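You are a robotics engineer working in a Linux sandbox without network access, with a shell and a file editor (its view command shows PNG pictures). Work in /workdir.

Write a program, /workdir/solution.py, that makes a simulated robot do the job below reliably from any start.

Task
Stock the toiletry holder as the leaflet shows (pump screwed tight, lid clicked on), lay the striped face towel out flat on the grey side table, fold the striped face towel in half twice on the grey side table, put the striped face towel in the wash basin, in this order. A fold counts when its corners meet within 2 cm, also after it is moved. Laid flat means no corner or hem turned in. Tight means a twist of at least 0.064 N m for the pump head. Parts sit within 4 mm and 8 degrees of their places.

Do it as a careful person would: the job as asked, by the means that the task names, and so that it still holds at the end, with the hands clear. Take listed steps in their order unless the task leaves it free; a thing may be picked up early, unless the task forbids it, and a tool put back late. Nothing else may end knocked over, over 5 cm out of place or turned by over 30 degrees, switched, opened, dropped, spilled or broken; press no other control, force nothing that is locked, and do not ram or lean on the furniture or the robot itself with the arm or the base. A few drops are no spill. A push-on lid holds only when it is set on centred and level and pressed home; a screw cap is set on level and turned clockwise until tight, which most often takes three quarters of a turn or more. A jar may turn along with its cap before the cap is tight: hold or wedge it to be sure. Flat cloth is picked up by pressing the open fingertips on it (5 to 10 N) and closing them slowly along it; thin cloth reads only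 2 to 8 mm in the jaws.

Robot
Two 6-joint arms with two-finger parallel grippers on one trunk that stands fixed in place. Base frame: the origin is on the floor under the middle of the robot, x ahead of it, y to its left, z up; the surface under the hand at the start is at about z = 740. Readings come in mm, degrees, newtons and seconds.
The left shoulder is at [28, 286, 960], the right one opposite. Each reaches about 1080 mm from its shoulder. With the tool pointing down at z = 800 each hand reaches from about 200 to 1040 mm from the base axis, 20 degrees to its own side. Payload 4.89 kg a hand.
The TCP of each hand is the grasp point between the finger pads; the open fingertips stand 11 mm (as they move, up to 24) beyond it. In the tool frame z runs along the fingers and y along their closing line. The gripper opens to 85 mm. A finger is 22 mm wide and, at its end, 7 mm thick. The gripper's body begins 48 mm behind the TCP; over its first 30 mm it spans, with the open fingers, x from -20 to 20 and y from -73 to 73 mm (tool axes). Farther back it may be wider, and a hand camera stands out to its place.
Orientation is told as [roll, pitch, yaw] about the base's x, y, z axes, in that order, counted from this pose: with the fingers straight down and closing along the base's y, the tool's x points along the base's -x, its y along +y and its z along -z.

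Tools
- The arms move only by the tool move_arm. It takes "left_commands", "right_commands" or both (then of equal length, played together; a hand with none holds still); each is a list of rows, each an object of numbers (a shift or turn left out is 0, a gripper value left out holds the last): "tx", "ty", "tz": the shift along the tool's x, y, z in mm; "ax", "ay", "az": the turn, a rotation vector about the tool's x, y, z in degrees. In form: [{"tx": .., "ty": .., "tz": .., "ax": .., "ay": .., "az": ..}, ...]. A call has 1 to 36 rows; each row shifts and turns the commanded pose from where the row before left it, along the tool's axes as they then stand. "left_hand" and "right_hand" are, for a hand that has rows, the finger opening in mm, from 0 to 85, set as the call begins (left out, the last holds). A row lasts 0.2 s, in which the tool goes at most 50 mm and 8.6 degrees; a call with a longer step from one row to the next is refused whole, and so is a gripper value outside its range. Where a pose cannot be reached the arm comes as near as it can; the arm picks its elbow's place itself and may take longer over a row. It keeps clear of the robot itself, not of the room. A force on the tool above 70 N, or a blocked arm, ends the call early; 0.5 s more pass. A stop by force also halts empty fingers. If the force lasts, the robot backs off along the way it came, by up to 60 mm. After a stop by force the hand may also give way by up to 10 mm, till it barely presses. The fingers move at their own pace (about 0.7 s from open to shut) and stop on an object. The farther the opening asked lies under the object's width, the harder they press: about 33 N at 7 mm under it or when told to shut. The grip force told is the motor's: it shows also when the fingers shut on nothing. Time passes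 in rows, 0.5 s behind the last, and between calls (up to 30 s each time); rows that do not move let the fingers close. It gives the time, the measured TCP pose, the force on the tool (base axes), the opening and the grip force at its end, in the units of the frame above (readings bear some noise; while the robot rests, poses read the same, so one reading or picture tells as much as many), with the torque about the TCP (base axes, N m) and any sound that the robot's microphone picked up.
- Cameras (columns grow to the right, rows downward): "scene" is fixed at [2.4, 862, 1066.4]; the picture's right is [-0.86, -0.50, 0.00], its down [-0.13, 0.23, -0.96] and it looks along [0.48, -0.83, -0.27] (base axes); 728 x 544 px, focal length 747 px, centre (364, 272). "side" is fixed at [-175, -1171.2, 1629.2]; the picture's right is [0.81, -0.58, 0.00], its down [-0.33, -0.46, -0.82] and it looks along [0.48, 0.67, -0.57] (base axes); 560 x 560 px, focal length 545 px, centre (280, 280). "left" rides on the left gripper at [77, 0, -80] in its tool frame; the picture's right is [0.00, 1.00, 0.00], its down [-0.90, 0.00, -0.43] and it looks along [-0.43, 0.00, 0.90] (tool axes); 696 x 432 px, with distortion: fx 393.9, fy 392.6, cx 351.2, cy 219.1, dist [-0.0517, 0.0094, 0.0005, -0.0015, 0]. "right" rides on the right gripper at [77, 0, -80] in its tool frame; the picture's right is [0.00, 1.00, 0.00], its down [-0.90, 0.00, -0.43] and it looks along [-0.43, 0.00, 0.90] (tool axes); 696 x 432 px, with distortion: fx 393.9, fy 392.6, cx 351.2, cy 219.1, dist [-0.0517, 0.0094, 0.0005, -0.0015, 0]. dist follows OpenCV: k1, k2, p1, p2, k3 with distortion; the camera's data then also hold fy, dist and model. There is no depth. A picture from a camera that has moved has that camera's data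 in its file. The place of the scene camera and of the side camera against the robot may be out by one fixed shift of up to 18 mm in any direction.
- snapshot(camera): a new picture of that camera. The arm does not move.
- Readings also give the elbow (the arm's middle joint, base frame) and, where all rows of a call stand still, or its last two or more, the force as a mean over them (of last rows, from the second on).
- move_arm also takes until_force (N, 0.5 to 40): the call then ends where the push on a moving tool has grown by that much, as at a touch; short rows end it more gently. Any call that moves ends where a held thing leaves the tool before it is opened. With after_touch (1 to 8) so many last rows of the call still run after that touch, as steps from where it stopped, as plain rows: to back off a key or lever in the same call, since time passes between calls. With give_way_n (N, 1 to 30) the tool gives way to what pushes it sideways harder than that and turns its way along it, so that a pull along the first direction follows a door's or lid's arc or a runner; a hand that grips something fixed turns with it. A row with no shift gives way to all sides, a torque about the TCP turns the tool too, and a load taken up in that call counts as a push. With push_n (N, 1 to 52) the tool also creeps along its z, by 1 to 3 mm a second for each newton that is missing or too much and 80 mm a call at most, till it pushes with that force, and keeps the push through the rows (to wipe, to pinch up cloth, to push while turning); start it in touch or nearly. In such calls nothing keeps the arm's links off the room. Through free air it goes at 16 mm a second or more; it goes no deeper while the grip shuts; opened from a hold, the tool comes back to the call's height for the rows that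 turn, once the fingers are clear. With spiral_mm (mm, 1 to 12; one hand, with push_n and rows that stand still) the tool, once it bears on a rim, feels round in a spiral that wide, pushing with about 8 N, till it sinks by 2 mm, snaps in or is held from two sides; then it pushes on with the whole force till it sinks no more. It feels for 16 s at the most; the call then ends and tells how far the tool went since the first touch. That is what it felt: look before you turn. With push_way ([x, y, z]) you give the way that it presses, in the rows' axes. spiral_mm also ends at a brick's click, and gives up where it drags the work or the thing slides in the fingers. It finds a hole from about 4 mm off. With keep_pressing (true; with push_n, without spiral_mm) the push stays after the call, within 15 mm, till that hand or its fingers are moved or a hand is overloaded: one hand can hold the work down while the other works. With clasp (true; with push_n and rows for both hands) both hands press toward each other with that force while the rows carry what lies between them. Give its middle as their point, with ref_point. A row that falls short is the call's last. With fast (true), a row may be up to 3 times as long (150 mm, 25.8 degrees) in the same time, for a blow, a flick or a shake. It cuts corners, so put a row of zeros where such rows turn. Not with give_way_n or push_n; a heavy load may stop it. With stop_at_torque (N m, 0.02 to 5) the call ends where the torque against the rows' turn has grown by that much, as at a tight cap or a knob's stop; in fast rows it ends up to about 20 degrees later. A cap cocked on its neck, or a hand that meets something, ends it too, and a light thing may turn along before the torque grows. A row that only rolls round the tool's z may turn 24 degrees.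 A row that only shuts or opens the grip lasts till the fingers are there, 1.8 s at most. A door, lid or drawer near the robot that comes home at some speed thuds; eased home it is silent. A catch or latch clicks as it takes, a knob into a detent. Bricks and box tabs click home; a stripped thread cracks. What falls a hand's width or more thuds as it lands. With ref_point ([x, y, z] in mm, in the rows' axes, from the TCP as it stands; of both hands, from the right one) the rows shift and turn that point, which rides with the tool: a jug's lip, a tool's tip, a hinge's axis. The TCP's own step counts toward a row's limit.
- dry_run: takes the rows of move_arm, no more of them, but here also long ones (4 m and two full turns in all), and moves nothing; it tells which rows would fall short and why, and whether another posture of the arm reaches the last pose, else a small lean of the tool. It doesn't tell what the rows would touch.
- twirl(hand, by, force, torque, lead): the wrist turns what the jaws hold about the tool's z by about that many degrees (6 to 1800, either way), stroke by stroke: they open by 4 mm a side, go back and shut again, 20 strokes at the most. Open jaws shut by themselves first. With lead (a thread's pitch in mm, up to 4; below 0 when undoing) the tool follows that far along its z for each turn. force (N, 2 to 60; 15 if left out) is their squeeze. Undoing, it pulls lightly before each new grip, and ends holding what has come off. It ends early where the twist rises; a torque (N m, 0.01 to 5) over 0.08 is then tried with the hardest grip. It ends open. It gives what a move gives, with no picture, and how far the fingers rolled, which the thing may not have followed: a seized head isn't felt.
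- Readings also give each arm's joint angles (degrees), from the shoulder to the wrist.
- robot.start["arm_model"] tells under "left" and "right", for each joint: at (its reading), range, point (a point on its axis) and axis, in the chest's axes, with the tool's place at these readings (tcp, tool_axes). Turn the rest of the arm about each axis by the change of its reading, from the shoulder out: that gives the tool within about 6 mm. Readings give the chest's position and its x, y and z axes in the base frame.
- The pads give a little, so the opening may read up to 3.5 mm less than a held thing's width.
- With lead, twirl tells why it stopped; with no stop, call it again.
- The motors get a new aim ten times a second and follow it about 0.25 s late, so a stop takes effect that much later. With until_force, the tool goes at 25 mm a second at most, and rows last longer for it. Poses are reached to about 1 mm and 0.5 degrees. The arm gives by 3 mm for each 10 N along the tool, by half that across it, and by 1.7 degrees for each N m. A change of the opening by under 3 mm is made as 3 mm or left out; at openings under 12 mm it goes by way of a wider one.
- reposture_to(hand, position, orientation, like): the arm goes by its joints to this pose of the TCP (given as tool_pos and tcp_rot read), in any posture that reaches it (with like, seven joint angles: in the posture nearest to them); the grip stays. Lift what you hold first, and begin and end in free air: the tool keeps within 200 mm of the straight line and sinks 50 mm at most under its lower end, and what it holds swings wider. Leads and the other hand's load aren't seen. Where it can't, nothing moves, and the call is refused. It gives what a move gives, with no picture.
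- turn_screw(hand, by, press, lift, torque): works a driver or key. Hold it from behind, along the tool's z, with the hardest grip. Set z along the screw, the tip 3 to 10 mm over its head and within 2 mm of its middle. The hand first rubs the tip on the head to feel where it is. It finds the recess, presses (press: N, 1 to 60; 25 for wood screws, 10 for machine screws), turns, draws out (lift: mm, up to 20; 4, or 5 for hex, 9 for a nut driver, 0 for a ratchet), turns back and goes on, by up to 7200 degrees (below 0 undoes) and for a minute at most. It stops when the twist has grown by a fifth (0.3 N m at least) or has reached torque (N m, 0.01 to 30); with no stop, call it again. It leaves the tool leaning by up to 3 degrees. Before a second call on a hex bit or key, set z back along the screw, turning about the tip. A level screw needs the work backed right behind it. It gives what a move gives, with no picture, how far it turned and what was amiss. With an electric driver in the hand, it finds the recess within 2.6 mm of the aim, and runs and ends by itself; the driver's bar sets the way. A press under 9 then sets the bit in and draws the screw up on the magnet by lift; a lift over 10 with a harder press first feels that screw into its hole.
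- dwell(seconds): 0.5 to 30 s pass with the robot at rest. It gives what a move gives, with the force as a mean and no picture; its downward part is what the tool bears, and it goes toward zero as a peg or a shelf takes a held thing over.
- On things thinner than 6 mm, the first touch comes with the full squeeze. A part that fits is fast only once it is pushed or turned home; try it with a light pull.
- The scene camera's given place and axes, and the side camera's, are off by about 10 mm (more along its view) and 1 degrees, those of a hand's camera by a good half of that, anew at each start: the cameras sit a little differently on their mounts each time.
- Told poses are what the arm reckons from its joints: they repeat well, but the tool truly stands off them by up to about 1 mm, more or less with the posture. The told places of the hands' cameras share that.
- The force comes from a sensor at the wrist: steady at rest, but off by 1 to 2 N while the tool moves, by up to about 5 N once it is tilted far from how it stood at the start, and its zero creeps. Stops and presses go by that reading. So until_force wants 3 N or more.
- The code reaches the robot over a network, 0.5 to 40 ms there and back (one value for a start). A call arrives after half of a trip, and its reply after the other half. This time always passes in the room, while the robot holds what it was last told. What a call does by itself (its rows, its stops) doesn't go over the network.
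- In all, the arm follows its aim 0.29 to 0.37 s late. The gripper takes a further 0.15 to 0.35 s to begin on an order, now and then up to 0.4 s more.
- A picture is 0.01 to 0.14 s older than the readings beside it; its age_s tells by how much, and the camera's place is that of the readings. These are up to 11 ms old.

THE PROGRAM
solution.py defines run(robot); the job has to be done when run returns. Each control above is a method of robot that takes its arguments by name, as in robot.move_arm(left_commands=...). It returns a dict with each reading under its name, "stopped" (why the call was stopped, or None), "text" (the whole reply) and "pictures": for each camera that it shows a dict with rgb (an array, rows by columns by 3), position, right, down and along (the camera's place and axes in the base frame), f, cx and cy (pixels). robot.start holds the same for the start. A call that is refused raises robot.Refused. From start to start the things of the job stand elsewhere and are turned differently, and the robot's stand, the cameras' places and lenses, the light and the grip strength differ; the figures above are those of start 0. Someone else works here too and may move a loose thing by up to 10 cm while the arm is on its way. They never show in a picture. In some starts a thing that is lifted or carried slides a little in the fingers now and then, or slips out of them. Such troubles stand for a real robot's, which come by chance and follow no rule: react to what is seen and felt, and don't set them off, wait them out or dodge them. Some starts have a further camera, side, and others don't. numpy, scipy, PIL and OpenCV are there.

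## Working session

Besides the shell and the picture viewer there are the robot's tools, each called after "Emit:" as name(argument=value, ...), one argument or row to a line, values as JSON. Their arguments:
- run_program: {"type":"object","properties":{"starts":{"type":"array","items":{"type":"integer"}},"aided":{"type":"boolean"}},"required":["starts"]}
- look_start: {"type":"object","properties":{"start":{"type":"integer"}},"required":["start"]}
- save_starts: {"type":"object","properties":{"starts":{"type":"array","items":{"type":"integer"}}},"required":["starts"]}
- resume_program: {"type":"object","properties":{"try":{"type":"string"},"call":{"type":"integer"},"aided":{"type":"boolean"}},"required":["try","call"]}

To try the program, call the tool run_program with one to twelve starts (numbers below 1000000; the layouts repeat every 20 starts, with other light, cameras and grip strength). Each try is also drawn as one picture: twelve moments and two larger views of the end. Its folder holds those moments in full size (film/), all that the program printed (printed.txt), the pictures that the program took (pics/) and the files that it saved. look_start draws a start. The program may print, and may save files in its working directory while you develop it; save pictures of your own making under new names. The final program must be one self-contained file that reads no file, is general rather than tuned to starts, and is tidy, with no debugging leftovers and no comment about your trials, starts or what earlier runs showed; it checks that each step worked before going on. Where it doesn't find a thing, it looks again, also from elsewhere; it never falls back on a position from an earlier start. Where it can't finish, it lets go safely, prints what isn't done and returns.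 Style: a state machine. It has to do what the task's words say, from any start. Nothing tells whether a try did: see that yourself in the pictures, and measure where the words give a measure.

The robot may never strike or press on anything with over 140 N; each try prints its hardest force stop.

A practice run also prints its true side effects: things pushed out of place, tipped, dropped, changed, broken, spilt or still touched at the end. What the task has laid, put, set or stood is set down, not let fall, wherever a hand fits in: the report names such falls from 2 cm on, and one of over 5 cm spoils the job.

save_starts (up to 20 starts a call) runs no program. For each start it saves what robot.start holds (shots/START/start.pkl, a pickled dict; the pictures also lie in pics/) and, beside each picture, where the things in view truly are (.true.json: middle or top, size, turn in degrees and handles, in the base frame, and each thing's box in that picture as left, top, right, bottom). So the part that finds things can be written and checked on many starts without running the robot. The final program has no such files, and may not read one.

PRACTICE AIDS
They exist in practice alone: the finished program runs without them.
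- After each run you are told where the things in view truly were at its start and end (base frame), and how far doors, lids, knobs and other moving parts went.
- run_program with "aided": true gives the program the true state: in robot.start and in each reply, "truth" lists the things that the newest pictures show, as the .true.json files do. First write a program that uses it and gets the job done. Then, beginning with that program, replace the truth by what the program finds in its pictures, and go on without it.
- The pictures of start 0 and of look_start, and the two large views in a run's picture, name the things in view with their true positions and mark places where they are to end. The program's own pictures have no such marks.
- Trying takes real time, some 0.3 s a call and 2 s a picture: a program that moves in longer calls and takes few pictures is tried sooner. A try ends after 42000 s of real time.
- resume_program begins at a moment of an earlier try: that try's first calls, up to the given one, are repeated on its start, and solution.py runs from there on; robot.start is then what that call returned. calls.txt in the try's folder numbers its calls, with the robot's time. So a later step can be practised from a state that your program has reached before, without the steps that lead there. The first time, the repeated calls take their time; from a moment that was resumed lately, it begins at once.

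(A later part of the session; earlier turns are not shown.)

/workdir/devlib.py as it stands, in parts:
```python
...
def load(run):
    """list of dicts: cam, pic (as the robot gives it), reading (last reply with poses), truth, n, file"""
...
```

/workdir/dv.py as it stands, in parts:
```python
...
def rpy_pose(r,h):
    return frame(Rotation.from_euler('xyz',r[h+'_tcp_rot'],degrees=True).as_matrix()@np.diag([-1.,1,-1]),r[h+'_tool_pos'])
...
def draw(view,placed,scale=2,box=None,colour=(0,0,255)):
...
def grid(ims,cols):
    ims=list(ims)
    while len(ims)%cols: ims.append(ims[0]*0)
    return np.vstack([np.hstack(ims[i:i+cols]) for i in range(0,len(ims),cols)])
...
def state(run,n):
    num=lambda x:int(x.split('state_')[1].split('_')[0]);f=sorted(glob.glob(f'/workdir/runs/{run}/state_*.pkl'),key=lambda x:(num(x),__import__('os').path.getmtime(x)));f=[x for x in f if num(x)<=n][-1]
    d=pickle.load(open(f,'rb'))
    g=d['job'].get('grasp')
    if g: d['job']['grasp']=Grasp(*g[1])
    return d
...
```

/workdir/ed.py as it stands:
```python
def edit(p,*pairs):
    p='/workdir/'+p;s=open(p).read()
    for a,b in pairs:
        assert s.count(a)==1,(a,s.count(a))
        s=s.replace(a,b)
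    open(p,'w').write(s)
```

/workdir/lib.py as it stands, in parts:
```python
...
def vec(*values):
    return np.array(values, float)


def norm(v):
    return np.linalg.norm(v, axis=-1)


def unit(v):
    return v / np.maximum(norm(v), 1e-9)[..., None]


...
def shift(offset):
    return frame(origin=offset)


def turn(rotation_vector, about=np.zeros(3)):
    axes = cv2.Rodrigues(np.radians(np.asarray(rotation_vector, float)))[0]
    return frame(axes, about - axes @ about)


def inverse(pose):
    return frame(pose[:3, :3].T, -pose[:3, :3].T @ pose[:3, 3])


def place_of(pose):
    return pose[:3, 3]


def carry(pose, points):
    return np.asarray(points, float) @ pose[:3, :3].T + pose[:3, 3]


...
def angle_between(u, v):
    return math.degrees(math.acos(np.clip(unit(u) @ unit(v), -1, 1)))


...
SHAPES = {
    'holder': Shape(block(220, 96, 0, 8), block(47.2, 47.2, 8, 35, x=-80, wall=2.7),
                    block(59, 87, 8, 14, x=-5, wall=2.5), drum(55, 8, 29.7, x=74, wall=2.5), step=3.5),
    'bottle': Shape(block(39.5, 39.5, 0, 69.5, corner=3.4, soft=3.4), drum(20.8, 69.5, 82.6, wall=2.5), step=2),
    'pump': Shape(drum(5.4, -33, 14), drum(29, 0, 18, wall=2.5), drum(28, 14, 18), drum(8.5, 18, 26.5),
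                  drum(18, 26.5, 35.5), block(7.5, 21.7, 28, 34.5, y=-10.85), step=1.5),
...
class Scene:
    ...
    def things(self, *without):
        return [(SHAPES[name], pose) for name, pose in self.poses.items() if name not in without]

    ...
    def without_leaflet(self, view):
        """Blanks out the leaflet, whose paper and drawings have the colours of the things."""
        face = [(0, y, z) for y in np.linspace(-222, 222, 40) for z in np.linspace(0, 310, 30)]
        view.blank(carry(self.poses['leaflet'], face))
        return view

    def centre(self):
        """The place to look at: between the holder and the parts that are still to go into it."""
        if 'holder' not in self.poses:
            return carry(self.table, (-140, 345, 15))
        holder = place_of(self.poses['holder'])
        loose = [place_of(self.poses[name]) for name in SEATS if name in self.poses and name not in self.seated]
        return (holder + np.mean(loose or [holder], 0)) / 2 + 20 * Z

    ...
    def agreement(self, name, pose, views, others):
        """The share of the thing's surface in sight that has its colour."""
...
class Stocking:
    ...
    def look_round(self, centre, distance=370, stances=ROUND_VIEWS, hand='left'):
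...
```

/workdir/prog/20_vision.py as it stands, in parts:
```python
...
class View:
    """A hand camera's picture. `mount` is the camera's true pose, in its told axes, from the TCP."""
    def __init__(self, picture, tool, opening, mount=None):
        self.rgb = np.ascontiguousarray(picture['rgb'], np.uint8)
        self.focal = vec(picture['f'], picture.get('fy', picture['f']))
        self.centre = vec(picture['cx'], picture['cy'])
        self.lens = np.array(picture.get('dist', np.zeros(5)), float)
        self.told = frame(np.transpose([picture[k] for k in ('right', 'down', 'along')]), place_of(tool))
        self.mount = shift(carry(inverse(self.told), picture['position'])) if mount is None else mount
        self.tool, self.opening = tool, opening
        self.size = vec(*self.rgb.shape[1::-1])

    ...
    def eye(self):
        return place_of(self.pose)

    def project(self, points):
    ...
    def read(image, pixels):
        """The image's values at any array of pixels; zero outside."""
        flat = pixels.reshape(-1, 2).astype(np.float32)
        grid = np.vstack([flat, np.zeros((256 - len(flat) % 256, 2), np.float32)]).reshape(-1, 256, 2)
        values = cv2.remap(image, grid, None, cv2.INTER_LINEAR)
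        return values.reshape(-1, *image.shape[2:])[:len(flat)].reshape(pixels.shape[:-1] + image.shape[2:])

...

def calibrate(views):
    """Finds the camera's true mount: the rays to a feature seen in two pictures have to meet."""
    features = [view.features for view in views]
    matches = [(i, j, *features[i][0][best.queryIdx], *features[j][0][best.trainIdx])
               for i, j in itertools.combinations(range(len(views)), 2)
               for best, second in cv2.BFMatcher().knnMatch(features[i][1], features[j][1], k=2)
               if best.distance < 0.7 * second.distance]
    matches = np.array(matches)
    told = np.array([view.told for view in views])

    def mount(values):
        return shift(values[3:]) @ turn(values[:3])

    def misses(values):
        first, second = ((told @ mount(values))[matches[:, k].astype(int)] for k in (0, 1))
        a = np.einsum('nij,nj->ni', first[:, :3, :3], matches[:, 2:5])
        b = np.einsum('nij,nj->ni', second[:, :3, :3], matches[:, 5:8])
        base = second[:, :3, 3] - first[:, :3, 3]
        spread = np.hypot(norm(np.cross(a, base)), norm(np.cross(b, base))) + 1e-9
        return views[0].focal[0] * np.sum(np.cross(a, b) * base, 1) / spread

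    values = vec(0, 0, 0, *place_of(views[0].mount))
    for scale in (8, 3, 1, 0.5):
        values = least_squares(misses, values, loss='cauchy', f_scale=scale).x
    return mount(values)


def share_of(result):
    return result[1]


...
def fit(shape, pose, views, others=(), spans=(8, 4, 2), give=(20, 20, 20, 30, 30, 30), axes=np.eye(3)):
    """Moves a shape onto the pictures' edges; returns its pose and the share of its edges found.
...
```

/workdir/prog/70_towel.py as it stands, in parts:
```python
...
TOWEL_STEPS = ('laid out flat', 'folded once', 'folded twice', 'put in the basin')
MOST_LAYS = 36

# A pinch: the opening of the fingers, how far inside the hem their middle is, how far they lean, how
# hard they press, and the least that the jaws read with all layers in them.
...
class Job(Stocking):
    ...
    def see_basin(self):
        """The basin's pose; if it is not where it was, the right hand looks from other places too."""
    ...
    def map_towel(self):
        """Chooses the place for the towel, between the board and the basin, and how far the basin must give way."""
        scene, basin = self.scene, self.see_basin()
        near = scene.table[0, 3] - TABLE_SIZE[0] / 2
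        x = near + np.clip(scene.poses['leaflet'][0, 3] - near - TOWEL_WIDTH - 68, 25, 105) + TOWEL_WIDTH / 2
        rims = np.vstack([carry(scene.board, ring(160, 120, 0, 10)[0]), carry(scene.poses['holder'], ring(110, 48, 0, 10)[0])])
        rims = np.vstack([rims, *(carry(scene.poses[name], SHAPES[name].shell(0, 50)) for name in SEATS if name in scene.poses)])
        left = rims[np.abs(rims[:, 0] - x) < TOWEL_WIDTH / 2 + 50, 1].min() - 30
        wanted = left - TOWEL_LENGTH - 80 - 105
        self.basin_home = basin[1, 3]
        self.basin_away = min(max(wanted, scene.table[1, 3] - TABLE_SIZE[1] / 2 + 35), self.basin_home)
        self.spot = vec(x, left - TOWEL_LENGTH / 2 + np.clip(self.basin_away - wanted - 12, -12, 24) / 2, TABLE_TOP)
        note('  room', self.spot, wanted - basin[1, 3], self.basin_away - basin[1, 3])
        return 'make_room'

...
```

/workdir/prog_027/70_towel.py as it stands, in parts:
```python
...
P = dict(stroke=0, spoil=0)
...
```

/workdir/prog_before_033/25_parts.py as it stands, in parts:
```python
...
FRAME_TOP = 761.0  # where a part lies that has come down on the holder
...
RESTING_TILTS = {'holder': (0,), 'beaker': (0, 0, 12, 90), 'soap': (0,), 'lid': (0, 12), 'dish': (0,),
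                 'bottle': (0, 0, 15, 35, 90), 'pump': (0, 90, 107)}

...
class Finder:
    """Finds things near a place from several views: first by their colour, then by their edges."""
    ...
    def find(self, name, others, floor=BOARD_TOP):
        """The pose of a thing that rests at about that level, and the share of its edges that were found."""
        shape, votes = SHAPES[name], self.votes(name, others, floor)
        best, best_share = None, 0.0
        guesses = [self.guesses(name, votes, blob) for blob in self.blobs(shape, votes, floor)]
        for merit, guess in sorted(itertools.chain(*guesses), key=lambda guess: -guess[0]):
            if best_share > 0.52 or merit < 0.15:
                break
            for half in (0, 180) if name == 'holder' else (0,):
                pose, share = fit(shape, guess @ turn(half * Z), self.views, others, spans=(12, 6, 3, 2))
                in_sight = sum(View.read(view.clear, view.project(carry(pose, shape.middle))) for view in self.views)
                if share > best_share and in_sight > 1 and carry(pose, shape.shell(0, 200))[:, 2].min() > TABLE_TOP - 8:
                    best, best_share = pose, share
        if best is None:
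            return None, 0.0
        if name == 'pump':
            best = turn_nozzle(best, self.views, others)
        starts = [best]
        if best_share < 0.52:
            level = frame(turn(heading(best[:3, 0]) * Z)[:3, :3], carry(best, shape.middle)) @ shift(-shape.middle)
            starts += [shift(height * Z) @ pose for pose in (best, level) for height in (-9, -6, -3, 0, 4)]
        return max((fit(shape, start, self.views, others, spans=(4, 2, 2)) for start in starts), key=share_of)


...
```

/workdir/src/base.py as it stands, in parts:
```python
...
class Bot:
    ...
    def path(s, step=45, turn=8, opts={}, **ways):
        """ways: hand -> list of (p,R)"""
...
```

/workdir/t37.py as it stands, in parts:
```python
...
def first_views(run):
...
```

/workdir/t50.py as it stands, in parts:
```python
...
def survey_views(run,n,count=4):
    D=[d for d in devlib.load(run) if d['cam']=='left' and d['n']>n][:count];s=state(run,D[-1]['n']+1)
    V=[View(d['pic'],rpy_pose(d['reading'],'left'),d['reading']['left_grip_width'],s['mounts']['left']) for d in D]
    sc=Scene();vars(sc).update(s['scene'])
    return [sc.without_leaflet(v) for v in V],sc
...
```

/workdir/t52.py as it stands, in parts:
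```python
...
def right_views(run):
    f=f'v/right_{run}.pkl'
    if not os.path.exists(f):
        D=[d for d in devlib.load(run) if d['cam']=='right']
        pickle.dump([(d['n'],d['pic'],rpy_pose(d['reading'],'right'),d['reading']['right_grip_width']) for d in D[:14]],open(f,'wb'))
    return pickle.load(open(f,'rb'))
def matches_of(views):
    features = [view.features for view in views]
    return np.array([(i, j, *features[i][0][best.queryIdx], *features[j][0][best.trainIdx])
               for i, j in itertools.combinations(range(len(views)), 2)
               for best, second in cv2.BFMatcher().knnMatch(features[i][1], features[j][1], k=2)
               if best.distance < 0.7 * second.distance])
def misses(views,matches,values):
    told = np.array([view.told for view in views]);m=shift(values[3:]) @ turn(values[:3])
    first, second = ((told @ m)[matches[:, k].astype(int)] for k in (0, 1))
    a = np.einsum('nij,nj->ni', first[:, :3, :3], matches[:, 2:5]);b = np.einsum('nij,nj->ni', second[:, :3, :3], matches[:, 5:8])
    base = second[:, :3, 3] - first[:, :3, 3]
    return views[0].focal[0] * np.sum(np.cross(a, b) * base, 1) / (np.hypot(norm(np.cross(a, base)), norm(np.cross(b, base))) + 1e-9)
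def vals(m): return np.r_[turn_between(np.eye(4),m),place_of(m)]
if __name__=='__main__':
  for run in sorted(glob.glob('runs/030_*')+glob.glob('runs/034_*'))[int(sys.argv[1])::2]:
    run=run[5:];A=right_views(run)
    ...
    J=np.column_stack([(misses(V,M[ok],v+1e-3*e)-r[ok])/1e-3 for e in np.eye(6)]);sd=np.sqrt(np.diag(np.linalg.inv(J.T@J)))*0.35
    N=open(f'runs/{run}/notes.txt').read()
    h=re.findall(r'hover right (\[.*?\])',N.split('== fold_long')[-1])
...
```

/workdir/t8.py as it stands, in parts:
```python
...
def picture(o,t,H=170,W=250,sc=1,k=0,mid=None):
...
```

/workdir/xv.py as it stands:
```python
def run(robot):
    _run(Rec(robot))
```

```bash
cd /workdir && export OMP_NUM_THREADS=1 OPENBLAS_NUM_THREADS=1 && cat > t53.py <<'E'
from t52 import *
def geo(views,M,values):
    told = np.array([view.told for view in views]);m=shift(values[3:]) @ turn(values[:3])
    first, second = ((told @ m)[M[:, k].astype(int)] for k in (0, 1))
    a = unit(np.einsum('nij,nj->ni', first[:, :3, :3], M[:, 2:5]));b = unit(np.einsum('nij,nj->ni', second[:, :3, :3], M[:, 5:8]))
    base = second[:, :3, 3] - first[:, :3, 3];n=np.cross(a,b)
    s=np.sum(np.cross(base,b)*n,1)/np.sum(n*n,1);t=np.sum(np.cross(base,a)*n,1)/np.sum(n*n,1)
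    return s,t,first[:,:3,3]+a*s[:,None]
if __name__=='__main__':
  for run in ('034_start83','034_start87','034_start88'):
    A=right_views(run);V=[View(*a[1:]) for a in A[:5]];M=matches_of(V);told=vals(V[0].mount)
    rnd=np.random.default_rng(0);R=[]
    for k in range(8):
        v=told+rnd.normal(0,1,6)*(.5,.5,.5,4,4,4)*(k>0)
        for sc in (3,1,.5): o=least_squares(lambda v:misses(V,M,v),v,loss='cauchy',f_scale=sc);v=o.x
        R.append((o.cost,v));print(run,round(o.cost,1),(v-told).round(1),(np.abs(misses(V,M,v))<1).sum())
    v=min(R,key=lambda r:r[0])[1];r=misses(V,M,v);s,t,P=geo(V,M,v)
    print(np.histogram(np.abs(r),[0,.5,1,2,4,8,16,1000])[0],np.histogram(P[np.abs(r)<1,2],[-1e9,-100,100,700,760,800,1100,1e9])[0],np.histogram(P[np.abs(r)>1,2],[-1e9,-100,100,700,760,800,1100,1e9])[0])
    for i,j in itertools.combinations(range(5),2):
        k=(M[:,0]==i)&(M[:,1]==j);print((i,j),k.sum(),(np.abs(r[k])<1).sum(),round(norm(V[i].eye-V[j].eye)),end='; ')
    print()
    if run.endswith('83'):
        ims=[]
        for i,w in enumerate(V):
            im=np.ascontiguousarray(w.rgb[:,:,::-1])
            for m,e in zip(M,r):
                for side in (0,1):
                    if m[side]==i:
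                        u=w.project(carry(w.pose,300*m[2+3*side:5+3*side]));cv2.circle(im,tuple(u.round().astype(int).tolist()),3,(0,255,0) if abs(e)<1 else (255,0,0) if abs(e)<10 else (0,0,255),1)
            ims.append(im)
        cv2.imwrite('v/m.png',grid(ims,2))
E
python t53.py
```

```text
034_start83 196.9 [ 0.4  0.5 -0.3 -0.7 -5.9 -7.2] 135
034_start83 196.9 [ 0.4  0.5 -0.3 -0.7 -5.9 -7.2] 135
034_start83 196.9 [ 0.4  0.5 -0.3 -0.7 -5.9 -7.2] 135
034_start83 196.9 [ 0.4  0.5 -0.3 -0.7 -5.9 -7.2] 135
034_start83 196.9 [ 0.4  0.5 -0.3 -0.7 -5.9 -7.2] 135
034_start83 196.9 [ 0.4  0.5 -0.3 -0.7 -5.9 -7.2] 135
034_start83 196.9 [ 0.4  0.5 -0.3 -0.7 -5.9 -7.2] 135
034_start83 196.9 [ 0.4  0.5 -0.3 -0.7 -5.9 -7.2] 135
[113  22  15   9   9  10 128] [ 8 53  5 22 44  3  0] [ 1  2  6 19 14 78 51]
(0, 1) 14 2 176; (0, 2) 27 10 149; (0, 3) 33 21 91; (0, 4) 40 15 155; (1, 2) 43 22 307; (1, 3) 17 6 176; (1, 4) 47 22 205; (2, 3) 19 6 150; (2, 4) 23 16 178; (3, 4) 43 15 64; 
034_start87 188.9 [-0.2 -1.  -0.3 -0.6  4.6  2.2] 145
034_start87 183.7 [-0.2 -0.7 -0.3 -6.9  2.5  1.2] 161
034_start87 188.9 [-0.2 -1.  -0.3 -0.6  4.6  2.2] 145
034_start87 190.2 [-0.  -1.1 -0.2  1.2  8.4  4.2] 142
034_start87 183.7 [-0.2 -0.7 -0.3 -6.9  2.5  1.2] 161
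034_start87 190.2 [-0.  -1.1 -0.2  1.2  8.4  4.2] 142
034_start87 190.2 [-0.  -1.1 -0.2  1.2  8.4  4.2] 142
034_start87 188.9 [-0.2 -1.  -0.3 -0.6  4.6  2.2] 145
[141  20  11   6   9  13 119] [  0 122   0  26  12   1   0] [  1   3   9   6  11 102  26]
(0, 1) 29 7 175; (0, 2) 68 32 149; (0, 3) 50 16 89; (0, 4) 21 15 155; (1, 2) 13 6 306; (1, 3) 28 11 173; (1, 4) 30 19 205; (2, 3) 12 2 150; (2, 4) 49 46 176; (3, 4) 19 7 66; 
034_start88 153.8 [ 0.7  0.6 -0.3  4.2 -0.5 -3.2] 88
034_start88 153.8 [ 0.7  0.6 -0.3  4.2 -0.5 -3.2] 88
034_start88 153.8 [ 0.7  0.6 -0.3  4.2 -0.5 -3.2] 88
034_start88 153.8 [ 0.7  0.6 -0.3  4.2 -0.5 -3.2] 88
034_start88 153.8 [ 0.7  0.6 -0.3  4.2 -0.5 -3.2] 88
034_start88 153.8 [ 0.7  0.6 -0.3  4.2 -0.5 -3.2] 88
034_start88 153.8 [ 0.7  0.6 -0.3  4.2 -0.5 -3.2] 88
034_start88 153.8 [ 0.7  0.6 -0.3  4.2 -0.5 -3.2] 88
[70 18 17 15 11 15 95] [ 1 46  1 14 22  4  0] [ 3  3 16 17 17 66 31]
(0, 1) 11 3 176; (0, 2) 31 12 149; (0, 3) 32 19 89; (0, 4) 23 9 155; (1, 2) 10 1 307; (1, 3) 10 3 175; (1, 4) 32 9 206; (2, 3) 17 6 149; (2, 4) 31 11 178; (3, 4) 44 15 66; 
```

View /workdir/v/m.png

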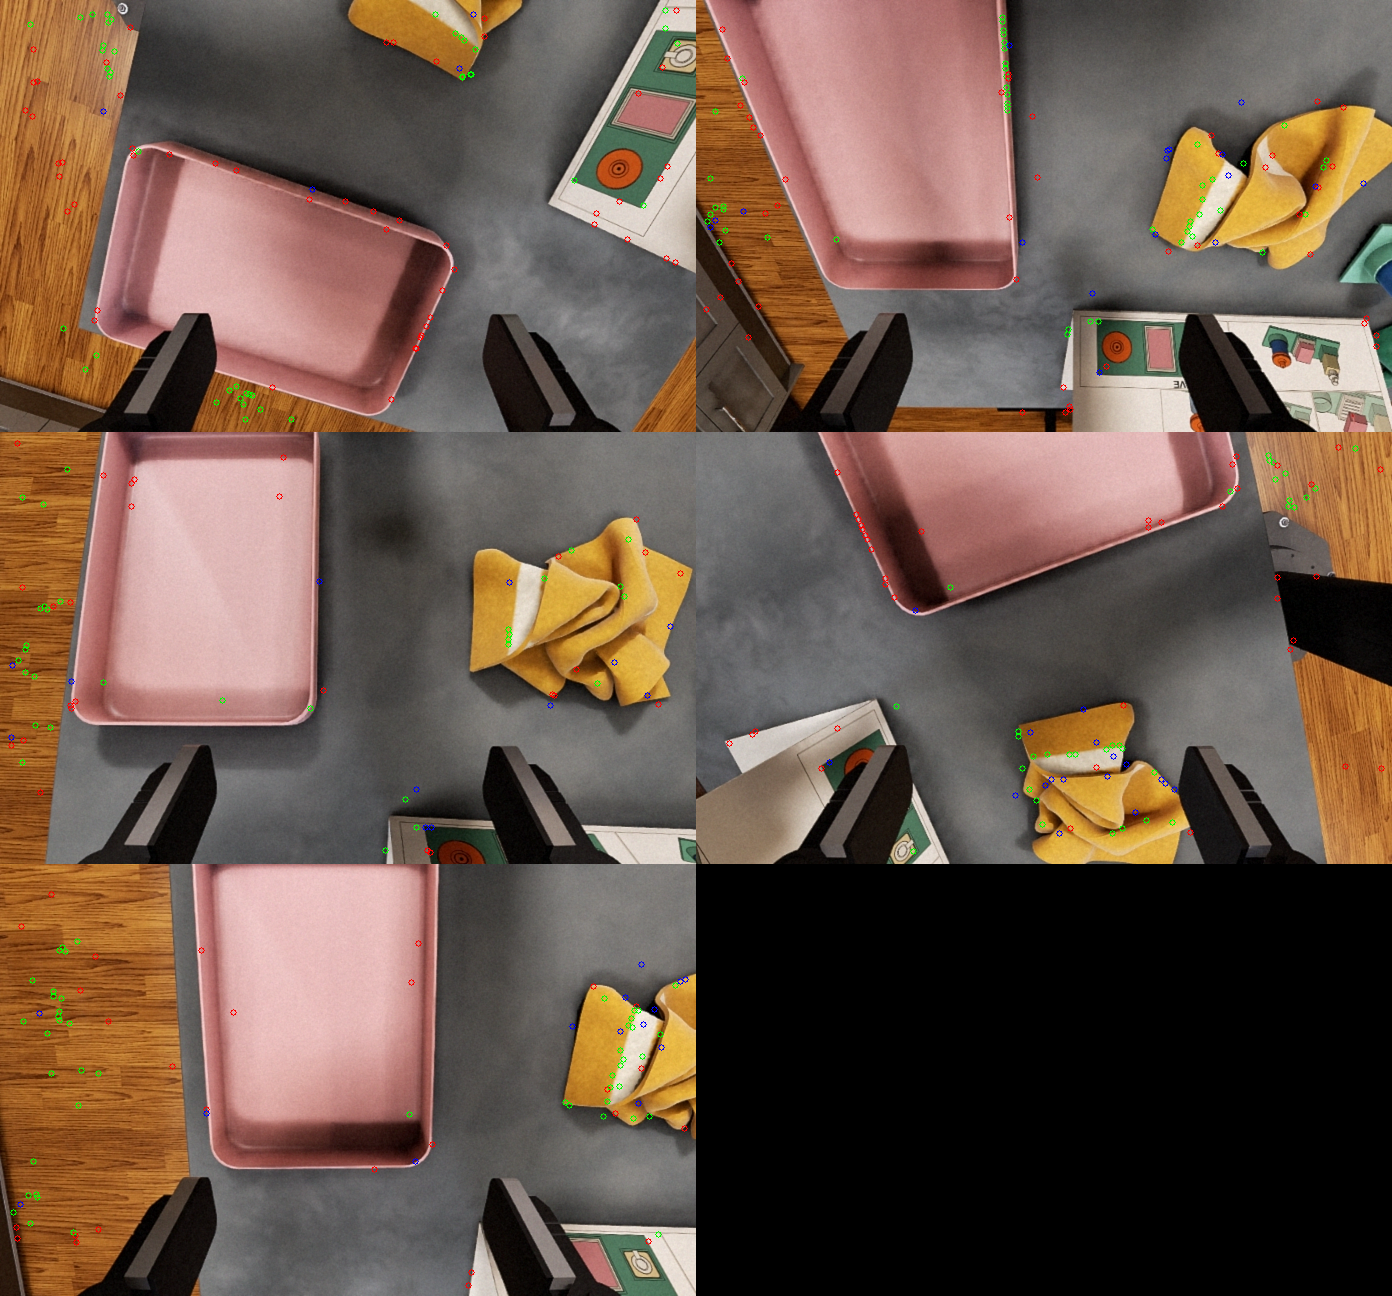

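```bash
cd /workdir && export OMP_NUM_THREADS=1 OPENBLAS_NUM_THREADS=1 && python - <<'E'
from ed import edit
s=open('prog/20_vision.py').read()
a=s.index("def calibrate(views):");b=s.index("def share_of(")
s=s[:a]+'''def calibrate(views, told_place):
    """Finds the camera's true mount: the rays to a feature seen in two pictures have to meet."""
    features = [view.features for view in views]
    matches = np.array([(i, j, *features[i][0][best.queryIdx], *features[j][0][best.trainIdx])
                        for i, j in itertools.combinations(range(len(views)), 2)
                        for best, second in cv2.BFMatcher().knnMatch(features[i][1], features[j][1], k=2)
                        if best.distance < 0.7 * second.distance])
    told = np.array([view.told for view in views])
    slack = vec(0.5, 0.5, 0.5, 5, 5, 5)  # how far a camera tends to be turned and shifted on its mount

    def mount(values):
        return shift(told_place + values[3:]) @ turn(values[:3])

    def meeting(values):
        """By how many pixels the rays of each match miss each other, and how far ahead they meet."""
        first, second = ((told @ mount(values))[matches[:, k].astype(int)] for k in (0, 1))
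        a = np.einsum('nij,nj->ni', first[:, :3, :3], matches[:, 2:5])
        b = np.einsum('nij,nj->ni', second[:, :3, :3], matches[:, 5:8])
        base, normal = second[:, :3, 3] - first[:, :3, 3], np.cross(a, b)
        levers = np.array([np.cross(base, a), np.cross(base, b)])
        return (views[0].focal[0] * np.sum(normal * base, 1) / (np.hypot(*norm(levers)) + 1e-9),
                np.sum(levers * normal, -1).min(0) / (norm(normal) ** 2 + 1e-9))

    def refine(values):
        for scale in (3, 1, 0.5):
            result = least_squares(lambda v: np.append(meeting(v)[0], 0.4 * v / slack), values, loss='cauchy', f_scale=scale)
            values = result.x
        return result

    misses, depths = meeting(np.zeros(6))
    matches = matches[(np.abs(misses) < 30) & (depths > 150)]
    starts = np.random.default_rng(0).normal(0, slack, (5, 6))
    return mount(min(map(refine, starts), key=lambda result: result.cost).x)


'''+s[b:]
s=s.replace("""        self.mount = shift(carry(inverse(self.told), picture['position'])) if mount is None else mount
""","""        self.told_place = carry(inverse(self.told), picture['position'])
        self.mount = shift(self.told_place) if mount is None else mount
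""").replace("def calibrate(views, told_place):","def calibrate(views):").replace("shift(told_place + values[3:])","shift(views[0].told_place + values[3:])")
open('prog/20_vision.py','w').write(s)
E
./build.sh dev_tail.py x.py xv.py
cat > t54.py <<'E'
from t52 import *
from t37 import first_views
for run in sorted(glob.glob('runs/030_*')+glob.glob('runs/034_*'))[int(sys.argv[1])::2]:
    run=run[5:];A=right_views(run);out=run[4:]
    F=first_views(run)[:8];V=[View(*a[:3]) for a in F];t=time.time();m=calibrate(V)
    out+=f' L d {(vals(m)-vals(F[0][3])).round(1)} {time.time()-t:.1f}s'
    if len(A)>=5:
        V=[View(*a[1:]) for a in A];told=vals(V[0].mount);old=vals(state(run,9999)['mounts']['right'])
        g=vals(calibrate(V));out+=f' R gold {(g-told).round(1)} old {(old-g).round(1)} new5 {(vals(calibrate(V[:5]))-g).round(1)}'
    print(out.replace('  ',' ').replace('  ',' '),flush=True)
E
python t54.py 0 > v/t46a.txt 2>&1 & python t54.py 1 > v/t46b.txt 2>&1; wait; sort v/t46a.txt v/t46b.txt
```

```text
start61 L d [ 0. 0. -0. -0. 0.1 -0. ] 1.2s R gold [-0.6 1.1 -0.5 -3.6 -5. 4.3] old [-0. 0. -0.2 -0.1 0.3 -2.5] new5 [-0. 0. -0.1 -0.2 0.6 -3.9]
start62 L d [-0. -0. 0. 0. -0. -0.] 1.2s R gold [-0.3 -0.2 0.1 -2.6 1.2 -4.6] old [-0. -0. -0. 0.1 0.2 0.6] new5 [-0. -0. -0. 0.2 -0.2 1.1]
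start63 L d [ 0. 0. 0. -0. -0. 0.] 1.3s R gold [ 0. -0.1 -0.2 1.3 0.3 -5.6] old [ 0. -0. -0. 0.1 -0.1 2.9] new5 [ 0. -0. 0. 0. -0.1 3. ]
start65 L d [-0. -0. -0. 0. -0.1 0. ] 1.1s R gold [ 0.6 -0.4 -0.2 -4. 0.3 4.1] old [-0. -0. -0.1 0.1 -0.1 -1.6] new5 [-0. -0. -0.1 0.1 -0.1 -1.6]
start67 L d [ 0. -0. -0. 0. 0.1 -0.1] 1.3s R gold [-0.1 0.3 0.3 -0.2 -2.6 2.2] old [-0.1 -0. 0. 0.1 -1.3 1.7] new5 [-0.1 -0. 0. 0. -1.1 1.5]
start68 L d [ 0. 0. 0. -0. 0. 0.] 1.5s R gold [ 0.1 0.1 0.3 -0.5 -2.5 0.5] old [ 0. -0. 0. -0.3 0.5 -0.6] new5 [ 0. -0. -0. -0.2 0.2 -0.6]
start69 L d [-0. -0. 0. 0. -0. -0.] 1.5s R gold [ 0.3 -0.1 0.1 -5.4 -5.6 -5.6] old [-0. 0. -0. -0.5 0.4 -0.9] new5 [-0. 0. -0. -0.3 0.3 -1.1]
start72 L d [-0. 0. -0. -0. -0. 0.] 1.2s R gold [ 0.1 -0.9 0.3 -2.1 0.7 -4.1] old [-0. 0. -0.1 0.2 -0.2 -2.5] new5 [-0. 0. -0.1 -0. -0. -2.3]
start73 L d [-0. -0. -0. 0.1 -0. -0. ] 1.5s R gold [-0.6 0.4 -0.3 -2.7 0.5 -5.9] old [-0. 0. -0.1 -0. 0. -2. ] new5 [-0. 0. -0. -0.1 0. -1.8]
start74 L d [-0. 0. -0. -0. -0. 0.] 1.1s R gold [-0.5 0.3 0. 3.8 3.3 6.2] old [ 0. -0. -0. 0.5 -0.2 0.4] new5 [ 0. -0.1 -0.1 0.6 -0.1 0.2]
start76 L d [-0. -0. -0. 0. 0. -0.] 1.4s R gold [ 0.2 -0.3 0.1 -6.1 -2.8 -1.6] old [-0. -0. 0. 0.4 -0.2 -0.7] new5 [-0. -0. 0. 0.3 -0.1 -0.6]
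start77 L d [ 0. 0. 0. -0. 0. 0.] 1.2s R gold [ 0.2 -0.1 0.2 -6.6 -5.2 -8.7] old [ 0.1 0. -0.1 -0.2 1.4 -2.5] new5 [ 0.1 0. -0.1 -0.1 1.3 -2.4]
start80 L d [-0. -0. 0. 0. 0. -0.3] 1.3s
start81 L d [-0. -0. 0. 0. -0.1 0. ] 1.3s
start82 L d [-0. -0. -0. 0. -0.1 0. ] 1.1s R gold [-0.5 -0.3 0.2 -2.3 2.4 -6.3] old [ 0. 0. -0.1 -0.3 0.9 -3. ] new5 [-0. 0. -0.1 -0.3 0.8 -2.6]
start83 L d [ 0. 0. 0. -0. 0. -0.] 1.2s R gold [ 0.4 0.5 -0.2 -0.9 -6. -6.1] old [ -4.8 -0.1 -0.1 2.7 -36.7 -3. ] new5 [ 0. -0. -0. 0.2 0.1 -1. ]
start84 L d [ 0. 0. -0. 0. 0. -0.] 1.0s R gold [ 0.8 0.3 -0.1 -0.8 3.6 -5.8] old [-0. -0. 0. -0.2 -0.1 -0.1] new5 [-0. -0. 0. -0.1 -0.1 0.2]
start85 L d [-0. -0. 0. 0.1 -0.2 0.6] 1.4s R gold [ 0.2 -0.7 0.4 4.3 2.2 -9.6] old [-0. -0. -0. 0.1 -0.1 -0.3] new5 [-0. -0.1 -0.1 0.4 -0. 0. ]
start86 L d [-0. -0. 0. 0. -0.1 0.3] 1.5s R gold [-0.4 -0.4 -0.6 0.3 1.1 -0.4] old [ 0. 0. 0. -0.3 0.4 0.2] new5 [ 0. 0. 0.1 -0.8 1. 0.2]
start87 L d [ 0. 0. -0. -0. 0. 0.] 1.2s R gold [-0.2 -0.7 -0.3 -7.2 2.6 3. ] old [ 0.1 -0.3 0.1 8.4 5.8 1.1] new5 [-0. -0. -0. -0. 0.1 -1.9]
start88 L d [-0. -0. -0. 0. -0. 0.] 1.2s R gold [ 0.6 0.6 -0.1 4.2 -2.5 -2.3] old [ 0.1 -0. -0.2 0. 2. -1. ] new5 [ 0.1 -0. -0.1 -0. 1.8 -0.7]
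start89 L d [ 0. -0. -0. 0. 0.1 -0. ] 1.1s R gold [ 0.3 -0.2 -0.1 0.7 -4.4 4.8] old [ 0. -0. -0.1 0.1 0.7 0.2] new5 [ 0. -0. -0.1 0.1 0.7 0.1]
start90 L d [-0. -0. 0. -0. -0.2 0.1] 1.1s R gold [-0.2 -0.2 0. -3.5 -1. 0.1] old [-0. 0. 0. -0.1 -0.3 -0.2] new5 [-0. 0. -0. -0.1 -0.1 -0.7]
start91 L d [-0. -0. 0. 0.1 -0. 0. ] 1.5s R gold [-0.1 0.4 0.3 -0.1 -6.5 -2.8] old [ 0. 0. -0. -0.2 0.5 -3.1] new5 [-0. 0. -0. -0.2 0.5 -2.9]
```

```bash
cd /workdir && export OMP_NUM_THREADS=1 OPENBLAS_NUM_THREADS=1 && python - <<'E'
from ed import edit
edit('prog/70_towel.py',
("""        scene, basin = self.scene, self.see_basin()
""","""        scene, basin = self.scene, self.see_basin()
        self.hands.calibrate('right', self.look_round(place_of(scene.poses['leaflet']), 480, LEAFLET_VIEWS, 'right'))
"""),
("MOST_LAYS = 36\n","MOST_LAYS = 36\nLEAFLET_VIEWS = ((-55, 10), (0, 0), (0, 30), (55, 10))  # its print is good for calibrating a camera\n"))
E
./build.sh dev_tail.py x.py xv.py
cat > t55.py <<'E'
from dv import *
import re,os
for run in sorted(glob.glob('runs/0*_start*')):
    if not os.path.exists(run+'/notes.txt') or not glob.glob(run+'/state_*'): continue
    N=open(run+'/notes.txt').read().split('\n');L=None
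    for k,l in enumerate(N):
        if l.startswith('!!') and 'left the tool' in l:
            h=[x.split() for x in N[:k] if x.startswith('==')][-1]
            if h[1] not in('take','bring','seat','put_aside'): continue
            L=L or [json.loads(x) for x in open(run+'/log.jsonl')]
            try:
                n=int(N[k+1].split()[3]);r=L[n]['reply'];a=state(run[5:],n)
                nx=[x.split() for x in N[k+3:] if x.startswith('==')][0];b=state(run[5:],int(nx[3]));p=b['scene']['poses'].get(h[2])
                o=place_of(a['job']['origin']);t=np.array(r['left_tool_pos']);tb=place_of(a['scene']['table'])
                f=[x.strip() for x in N[k:] if x.strip().startswith('find '+h[2])][0]
                print(run[5:],h[1],h[2],'t',round(r['time']),'dz',round(t[2]-o[2]),'dxy',round(norm((t-o)[:2])),'edge',round(t[0]-tb[0]+345),round(tb[1]+495-t[1]),'|',f[-4:],p is not None and ('tilt',round(angle_between(p[:3,2],Z)),'off',round(norm((carry(p,SHAPES[h[2]].middle)-t)[:2])),'z',round(carry(p,SHAPES[h[2]].middle)[2])))
            except Exception as e: print(run,h,e)
E
python t55.py
```

```text
013_start18 put_aside pump t 84 dz 80 dxy 8 edge 230 127 |  0.6 ('tilt', 90, 'off', 12, 'z', 759)
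014_start11 take bottle t 872 dz 55 dxy 0 edge 211 212 | 0.46 ('tilt', 90, 'off', 20, 'z', 766)
014_start16 bring bottle t 34 dz 54 dxy 89 edge 246 56 | 0.49 ('tilt', 1, 'off', 56, 'z', 789)
014_start5 put_aside lid t 397 dz -16 dxy 166 edge 184 230 | 0.17 False
015_start28 take dish t 179 dz 55 dxy 0 edge 182 227 | 0.63 ('tilt', 1, 'off', 1, 'z', 754)
015_start35 take bottle t 29 dz 55 dxy 0 edge 227 69 |  0.6 ('tilt', 0, 'off', 1, 'z', 787)
015_start35 bring pump t 86 dz 137 dxy 27 edge 233 99 | 0.54 ('tilt', 89, 'off', 38, 'z', 758)
015_start35 bring pump t 153 dz 128 dxy 13 edge 254 60 | 0.61 ('tilt', 88, 'off', 71, 'z', 758)
runs/015_start35 ['==', 'take', 'soap', '227', '376.6'] list index out of range
027_start44 take soap t 236 dz 55 dxy 1 edge 99 41 | 0.88 ('tilt', 1, 'off', 1, 'z', 757)
027_start54 bring dish t 391 dz 31 dxy 154 edge 315 230 | 0.22 False
030_start63 take dish t 222 dz 55 dxy 1 edge 201 220 | 0.55 ('tilt', 0, 'off', 1, 'z', 755)
034_start80 take beaker t 334 dz 55 dxy 0 edge 53 254 |  0.0 False
034_start81 bring pump t 109 dz 131 dxy 16 edge 234 58 | 0.32 ('tilt', 24, 'off', 31, 'z', 765)
034_start81 take pump t 550 dz 55 dxy 0 edge 178 225 | 0.36 ('tilt', 2, 'off', 3, 'z', 766)
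034_start82 bring beaker t 353 dz 50 dxy 205 edge 264 232 | 0.69 ('tilt', 0, 'off', 60, 'z', 781)
034_start83 bring soap t 233 dz 48 dxy 166 edge 211 243 | 0.92 ('tilt', 1, 'off', 54, 'z', 757)
034_start85 bring dish t 228 dz 38 dxy 100 edge 270 193 | 0.69 ('tilt', 11, 'off', 40, 'z', 763)
034_start87 bring pump t 71 dz 138 dxy 62 edge 198 153 | 0.55 ('tilt', 94, 'off', 21, 'z', 761)
034_start87 bring dish t 250 dz 32 dxy 163 edge 292 117 | 0.54 ('tilt', 9, 'off', 7, 'z', 767)
034_start87 take lid t 392 dz 55 dxy 1 edge 81 220 | 0.74 ('tilt', 1, 'off', 2, 'z', 763)
```

```bash
cd /workdir && export OMP_NUM_THREADS=1 OPENBLAS_NUM_THREADS=1 && python - <<'E'
from ed import edit
edit('prog/25_parts.py',
("'bottle': (0, 0, 15, 35, 90), 'pump': (0, 90, 107)}","""'bottle': (0, 0, 15, 35, 90), 'pump': (0, 90, 107, 160)}

# Turns after which a thing looks much the same.
LOOKALIKES = {'holder': [turn(180 * Z)], 'pump': [turn(180 * Y, about=9 * Z)]}"""),
("""            for half in (0, 180) if name == 'holder' else (0,):
                pose, share = fit(shape, guess @ turn(half * Z), self.views, others, spans=(12, 6, 3, 2))
""","""            for flip in [np.eye(4), *LOOKALIKES.get(name, ())]:
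                pose, share = fit(shape, guess @ flip, self.views, others, spans=(12, 6, 3, 2))
"""))
E
./build.sh dev_tail.py x.py xv.py
cat > t56.py <<'E'
from t50 import *
import re
run='034_start81'
N=open(f'runs/{run}/notes.txt').read().split('\n')
H=[l.split() for l in N if l.startswith('==')];ims=[]
DD=[d for d in devlib.load(run) if d['cam']=='left']
for h,h2 in zip(H,H[1:]):
    if h[1]!='survey' or int(h[3])<69: continue
    D=[d for d in DD if int(h[3])<d['n']<=int(h2[3])];s=state(run,int(h2[3]));sc=Scene();vars(sc).update(s['scene'])
    old=sc.poses.get('pump')
    for k in range(0,len(D),4):
        V=[sc.without_leaflet(View(d['pic'],rpy_pose(d['reading'],'left'),d['reading']['left_grip_width'],s['mounts']['left'])) for d in D[k:k+4]]
        c=sc.centre() if k==0 else carry(sc.table,[(-220, 380,15), (-140, 170,15), (-10, 345,15), (-200, -100,15)][k//4-1])
        F=Finder(V,c,260);o=sc.things('pump');R=[F.find('pump',o),F.find('pump',o,FRAME_TOP)]
        print(h[3],k,len(V),*[p is not None and f'{place_of(p).round()} tilt {angle_between(p[:3,2],Z):.0f} s {q:.2f} a {sc.agreement("pump",p,V,o):.2f} |' for p,q in R],'old',old is not None and place_of(old).round(),flush=True)
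        p,q=max(R,key=share_of)
        if p is not None and (k==0 or q>.3): ims+= [draw(v,[(SHAPES['pump'],p)],2,(place_of(p),85)) for v in V[1:3]]
cv2.imwrite('v/m.png',grid(ims,8))
E
python t56.py
```

```text
69 0 4 [457. 360. 779.] tilt 159 s 0.51 a 0.96 | [457. 360. 779.] tilt 159 s 0.51 a 0.96 | old [452. 355. 762.]
93 0 4 [447. 355. 775.] tilt 180 s 0.55 a 0.81 | [447. 355. 775.] tilt 180 s 0.55 a 0.81 | old False
93 4 4 [447. 356. 775.] tilt 180 s 0.55 a 0.81 | [499. 376. 760.] tilt 67 s 0.35 a 0.67 | old False
93 8 4 [273. 327. 765.] tilt 148 s 0.26 a 0.68 | [404. 143. 768.] tilt 109 s 0.19 a 0.94 | old False
93 12 4 [447. 356. 775.] tilt 180 s 0.52 a 0.87 | [359. 134. 748.] tilt 77 s 0.51 a 0.48 | old False
126 0 4 [447. 356. 775.] tilt 180 s 0.53 a 0.90 | [447. 356. 775.] tilt 180 s 0.53 a 0.90 | old [474.  93. 759.]
126 4 4 [447. 356. 775.] tilt 180 s 0.52 a 0.78 | [506. 378. 749.] tilt 78 s 0.29 a 0.66 | old [474.  93. 759.]
149 0 4 [447. 356. 775.] tilt 180 s 0.51 a 0.83 | [452. 361. 758.] tilt 27 s 0.25 a 0.76 | old [358. 117. 750.]
149 4 4 [447. 356. 775.] tilt 180 s 0.53 a 0.80 | [489. 377. 758.] tilt 67 s 0.33 a 0.67 | old [358. 117. 750.]
149 8 4 [547.  86. 749.] tilt 81 s 0.24 a 0.52 | [405. 153. 743.] tilt 76 s 0.33 a 0.33 | old [358. 117. 750.]
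149 12 4 [806.  64. 750.] tilt 47 s 0.36 a 0.90 | [360. 115. 744.] tilt 102 s 0.62 a 0.22 | old [358. 117. 750.]
186 0 4 [447. 356. 775.] tilt 180 s 0.54 a 0.87 | [491.  86. 743.] tilt 107 s 0.37 a 0.37 | old [419. 152. 765.]
186 4 4 [447. 356. 775.] tilt 180 s 0.54 a 0.81 | [485. 378. 750.] tilt 79 s 0.30 a 0.61 | old [419. 152. 765.]
186 8 4 [275. 322. 766.] tilt 158 s 0.21 a 0.67 | [413. 144. 765.] tilt 108 s 0.20 a 0.92 | old [419. 152. 765.]
223 0 4 [447. 356. 775.] tilt 180 s 0.55 a 0.81 | [447. 356. 775.] tilt 180 s 0.55 a 0.81 | old [446. 348. 770.]
244 0 4 [390. 154. 782.] tilt 180 s 0.56 a 0.90 | [390. 154. 782.] tilt 180 s 0.56 a 0.90 | old False
253 0 4 [390. 154. 781.] tilt 180 s 0.57 a 0.84 | [390. 154. 781.] tilt 180 s 0.57 a 0.84 | old [474.  85. 744.]
268 0 4 [390. 154. 781.] tilt 180 s 0.55 a 0.84 | [390. 154. 781.] tilt 180 s 0.55 a 0.84 | old [390. 154. 764.]
292 0 4 [390. 154. 781.] tilt 180 s 0.56 a 0.87 | [390. 154. 781.] tilt 180 s 0.56 a 0.87 | old [390. 154. 763.]
309 0 4 [388. 154. 782.] tilt 180 s 0.57 a 0.86 | [388. 154. 782.] tilt 180 s 0.57 a 0.86 | old [388. 153. 764.]
```

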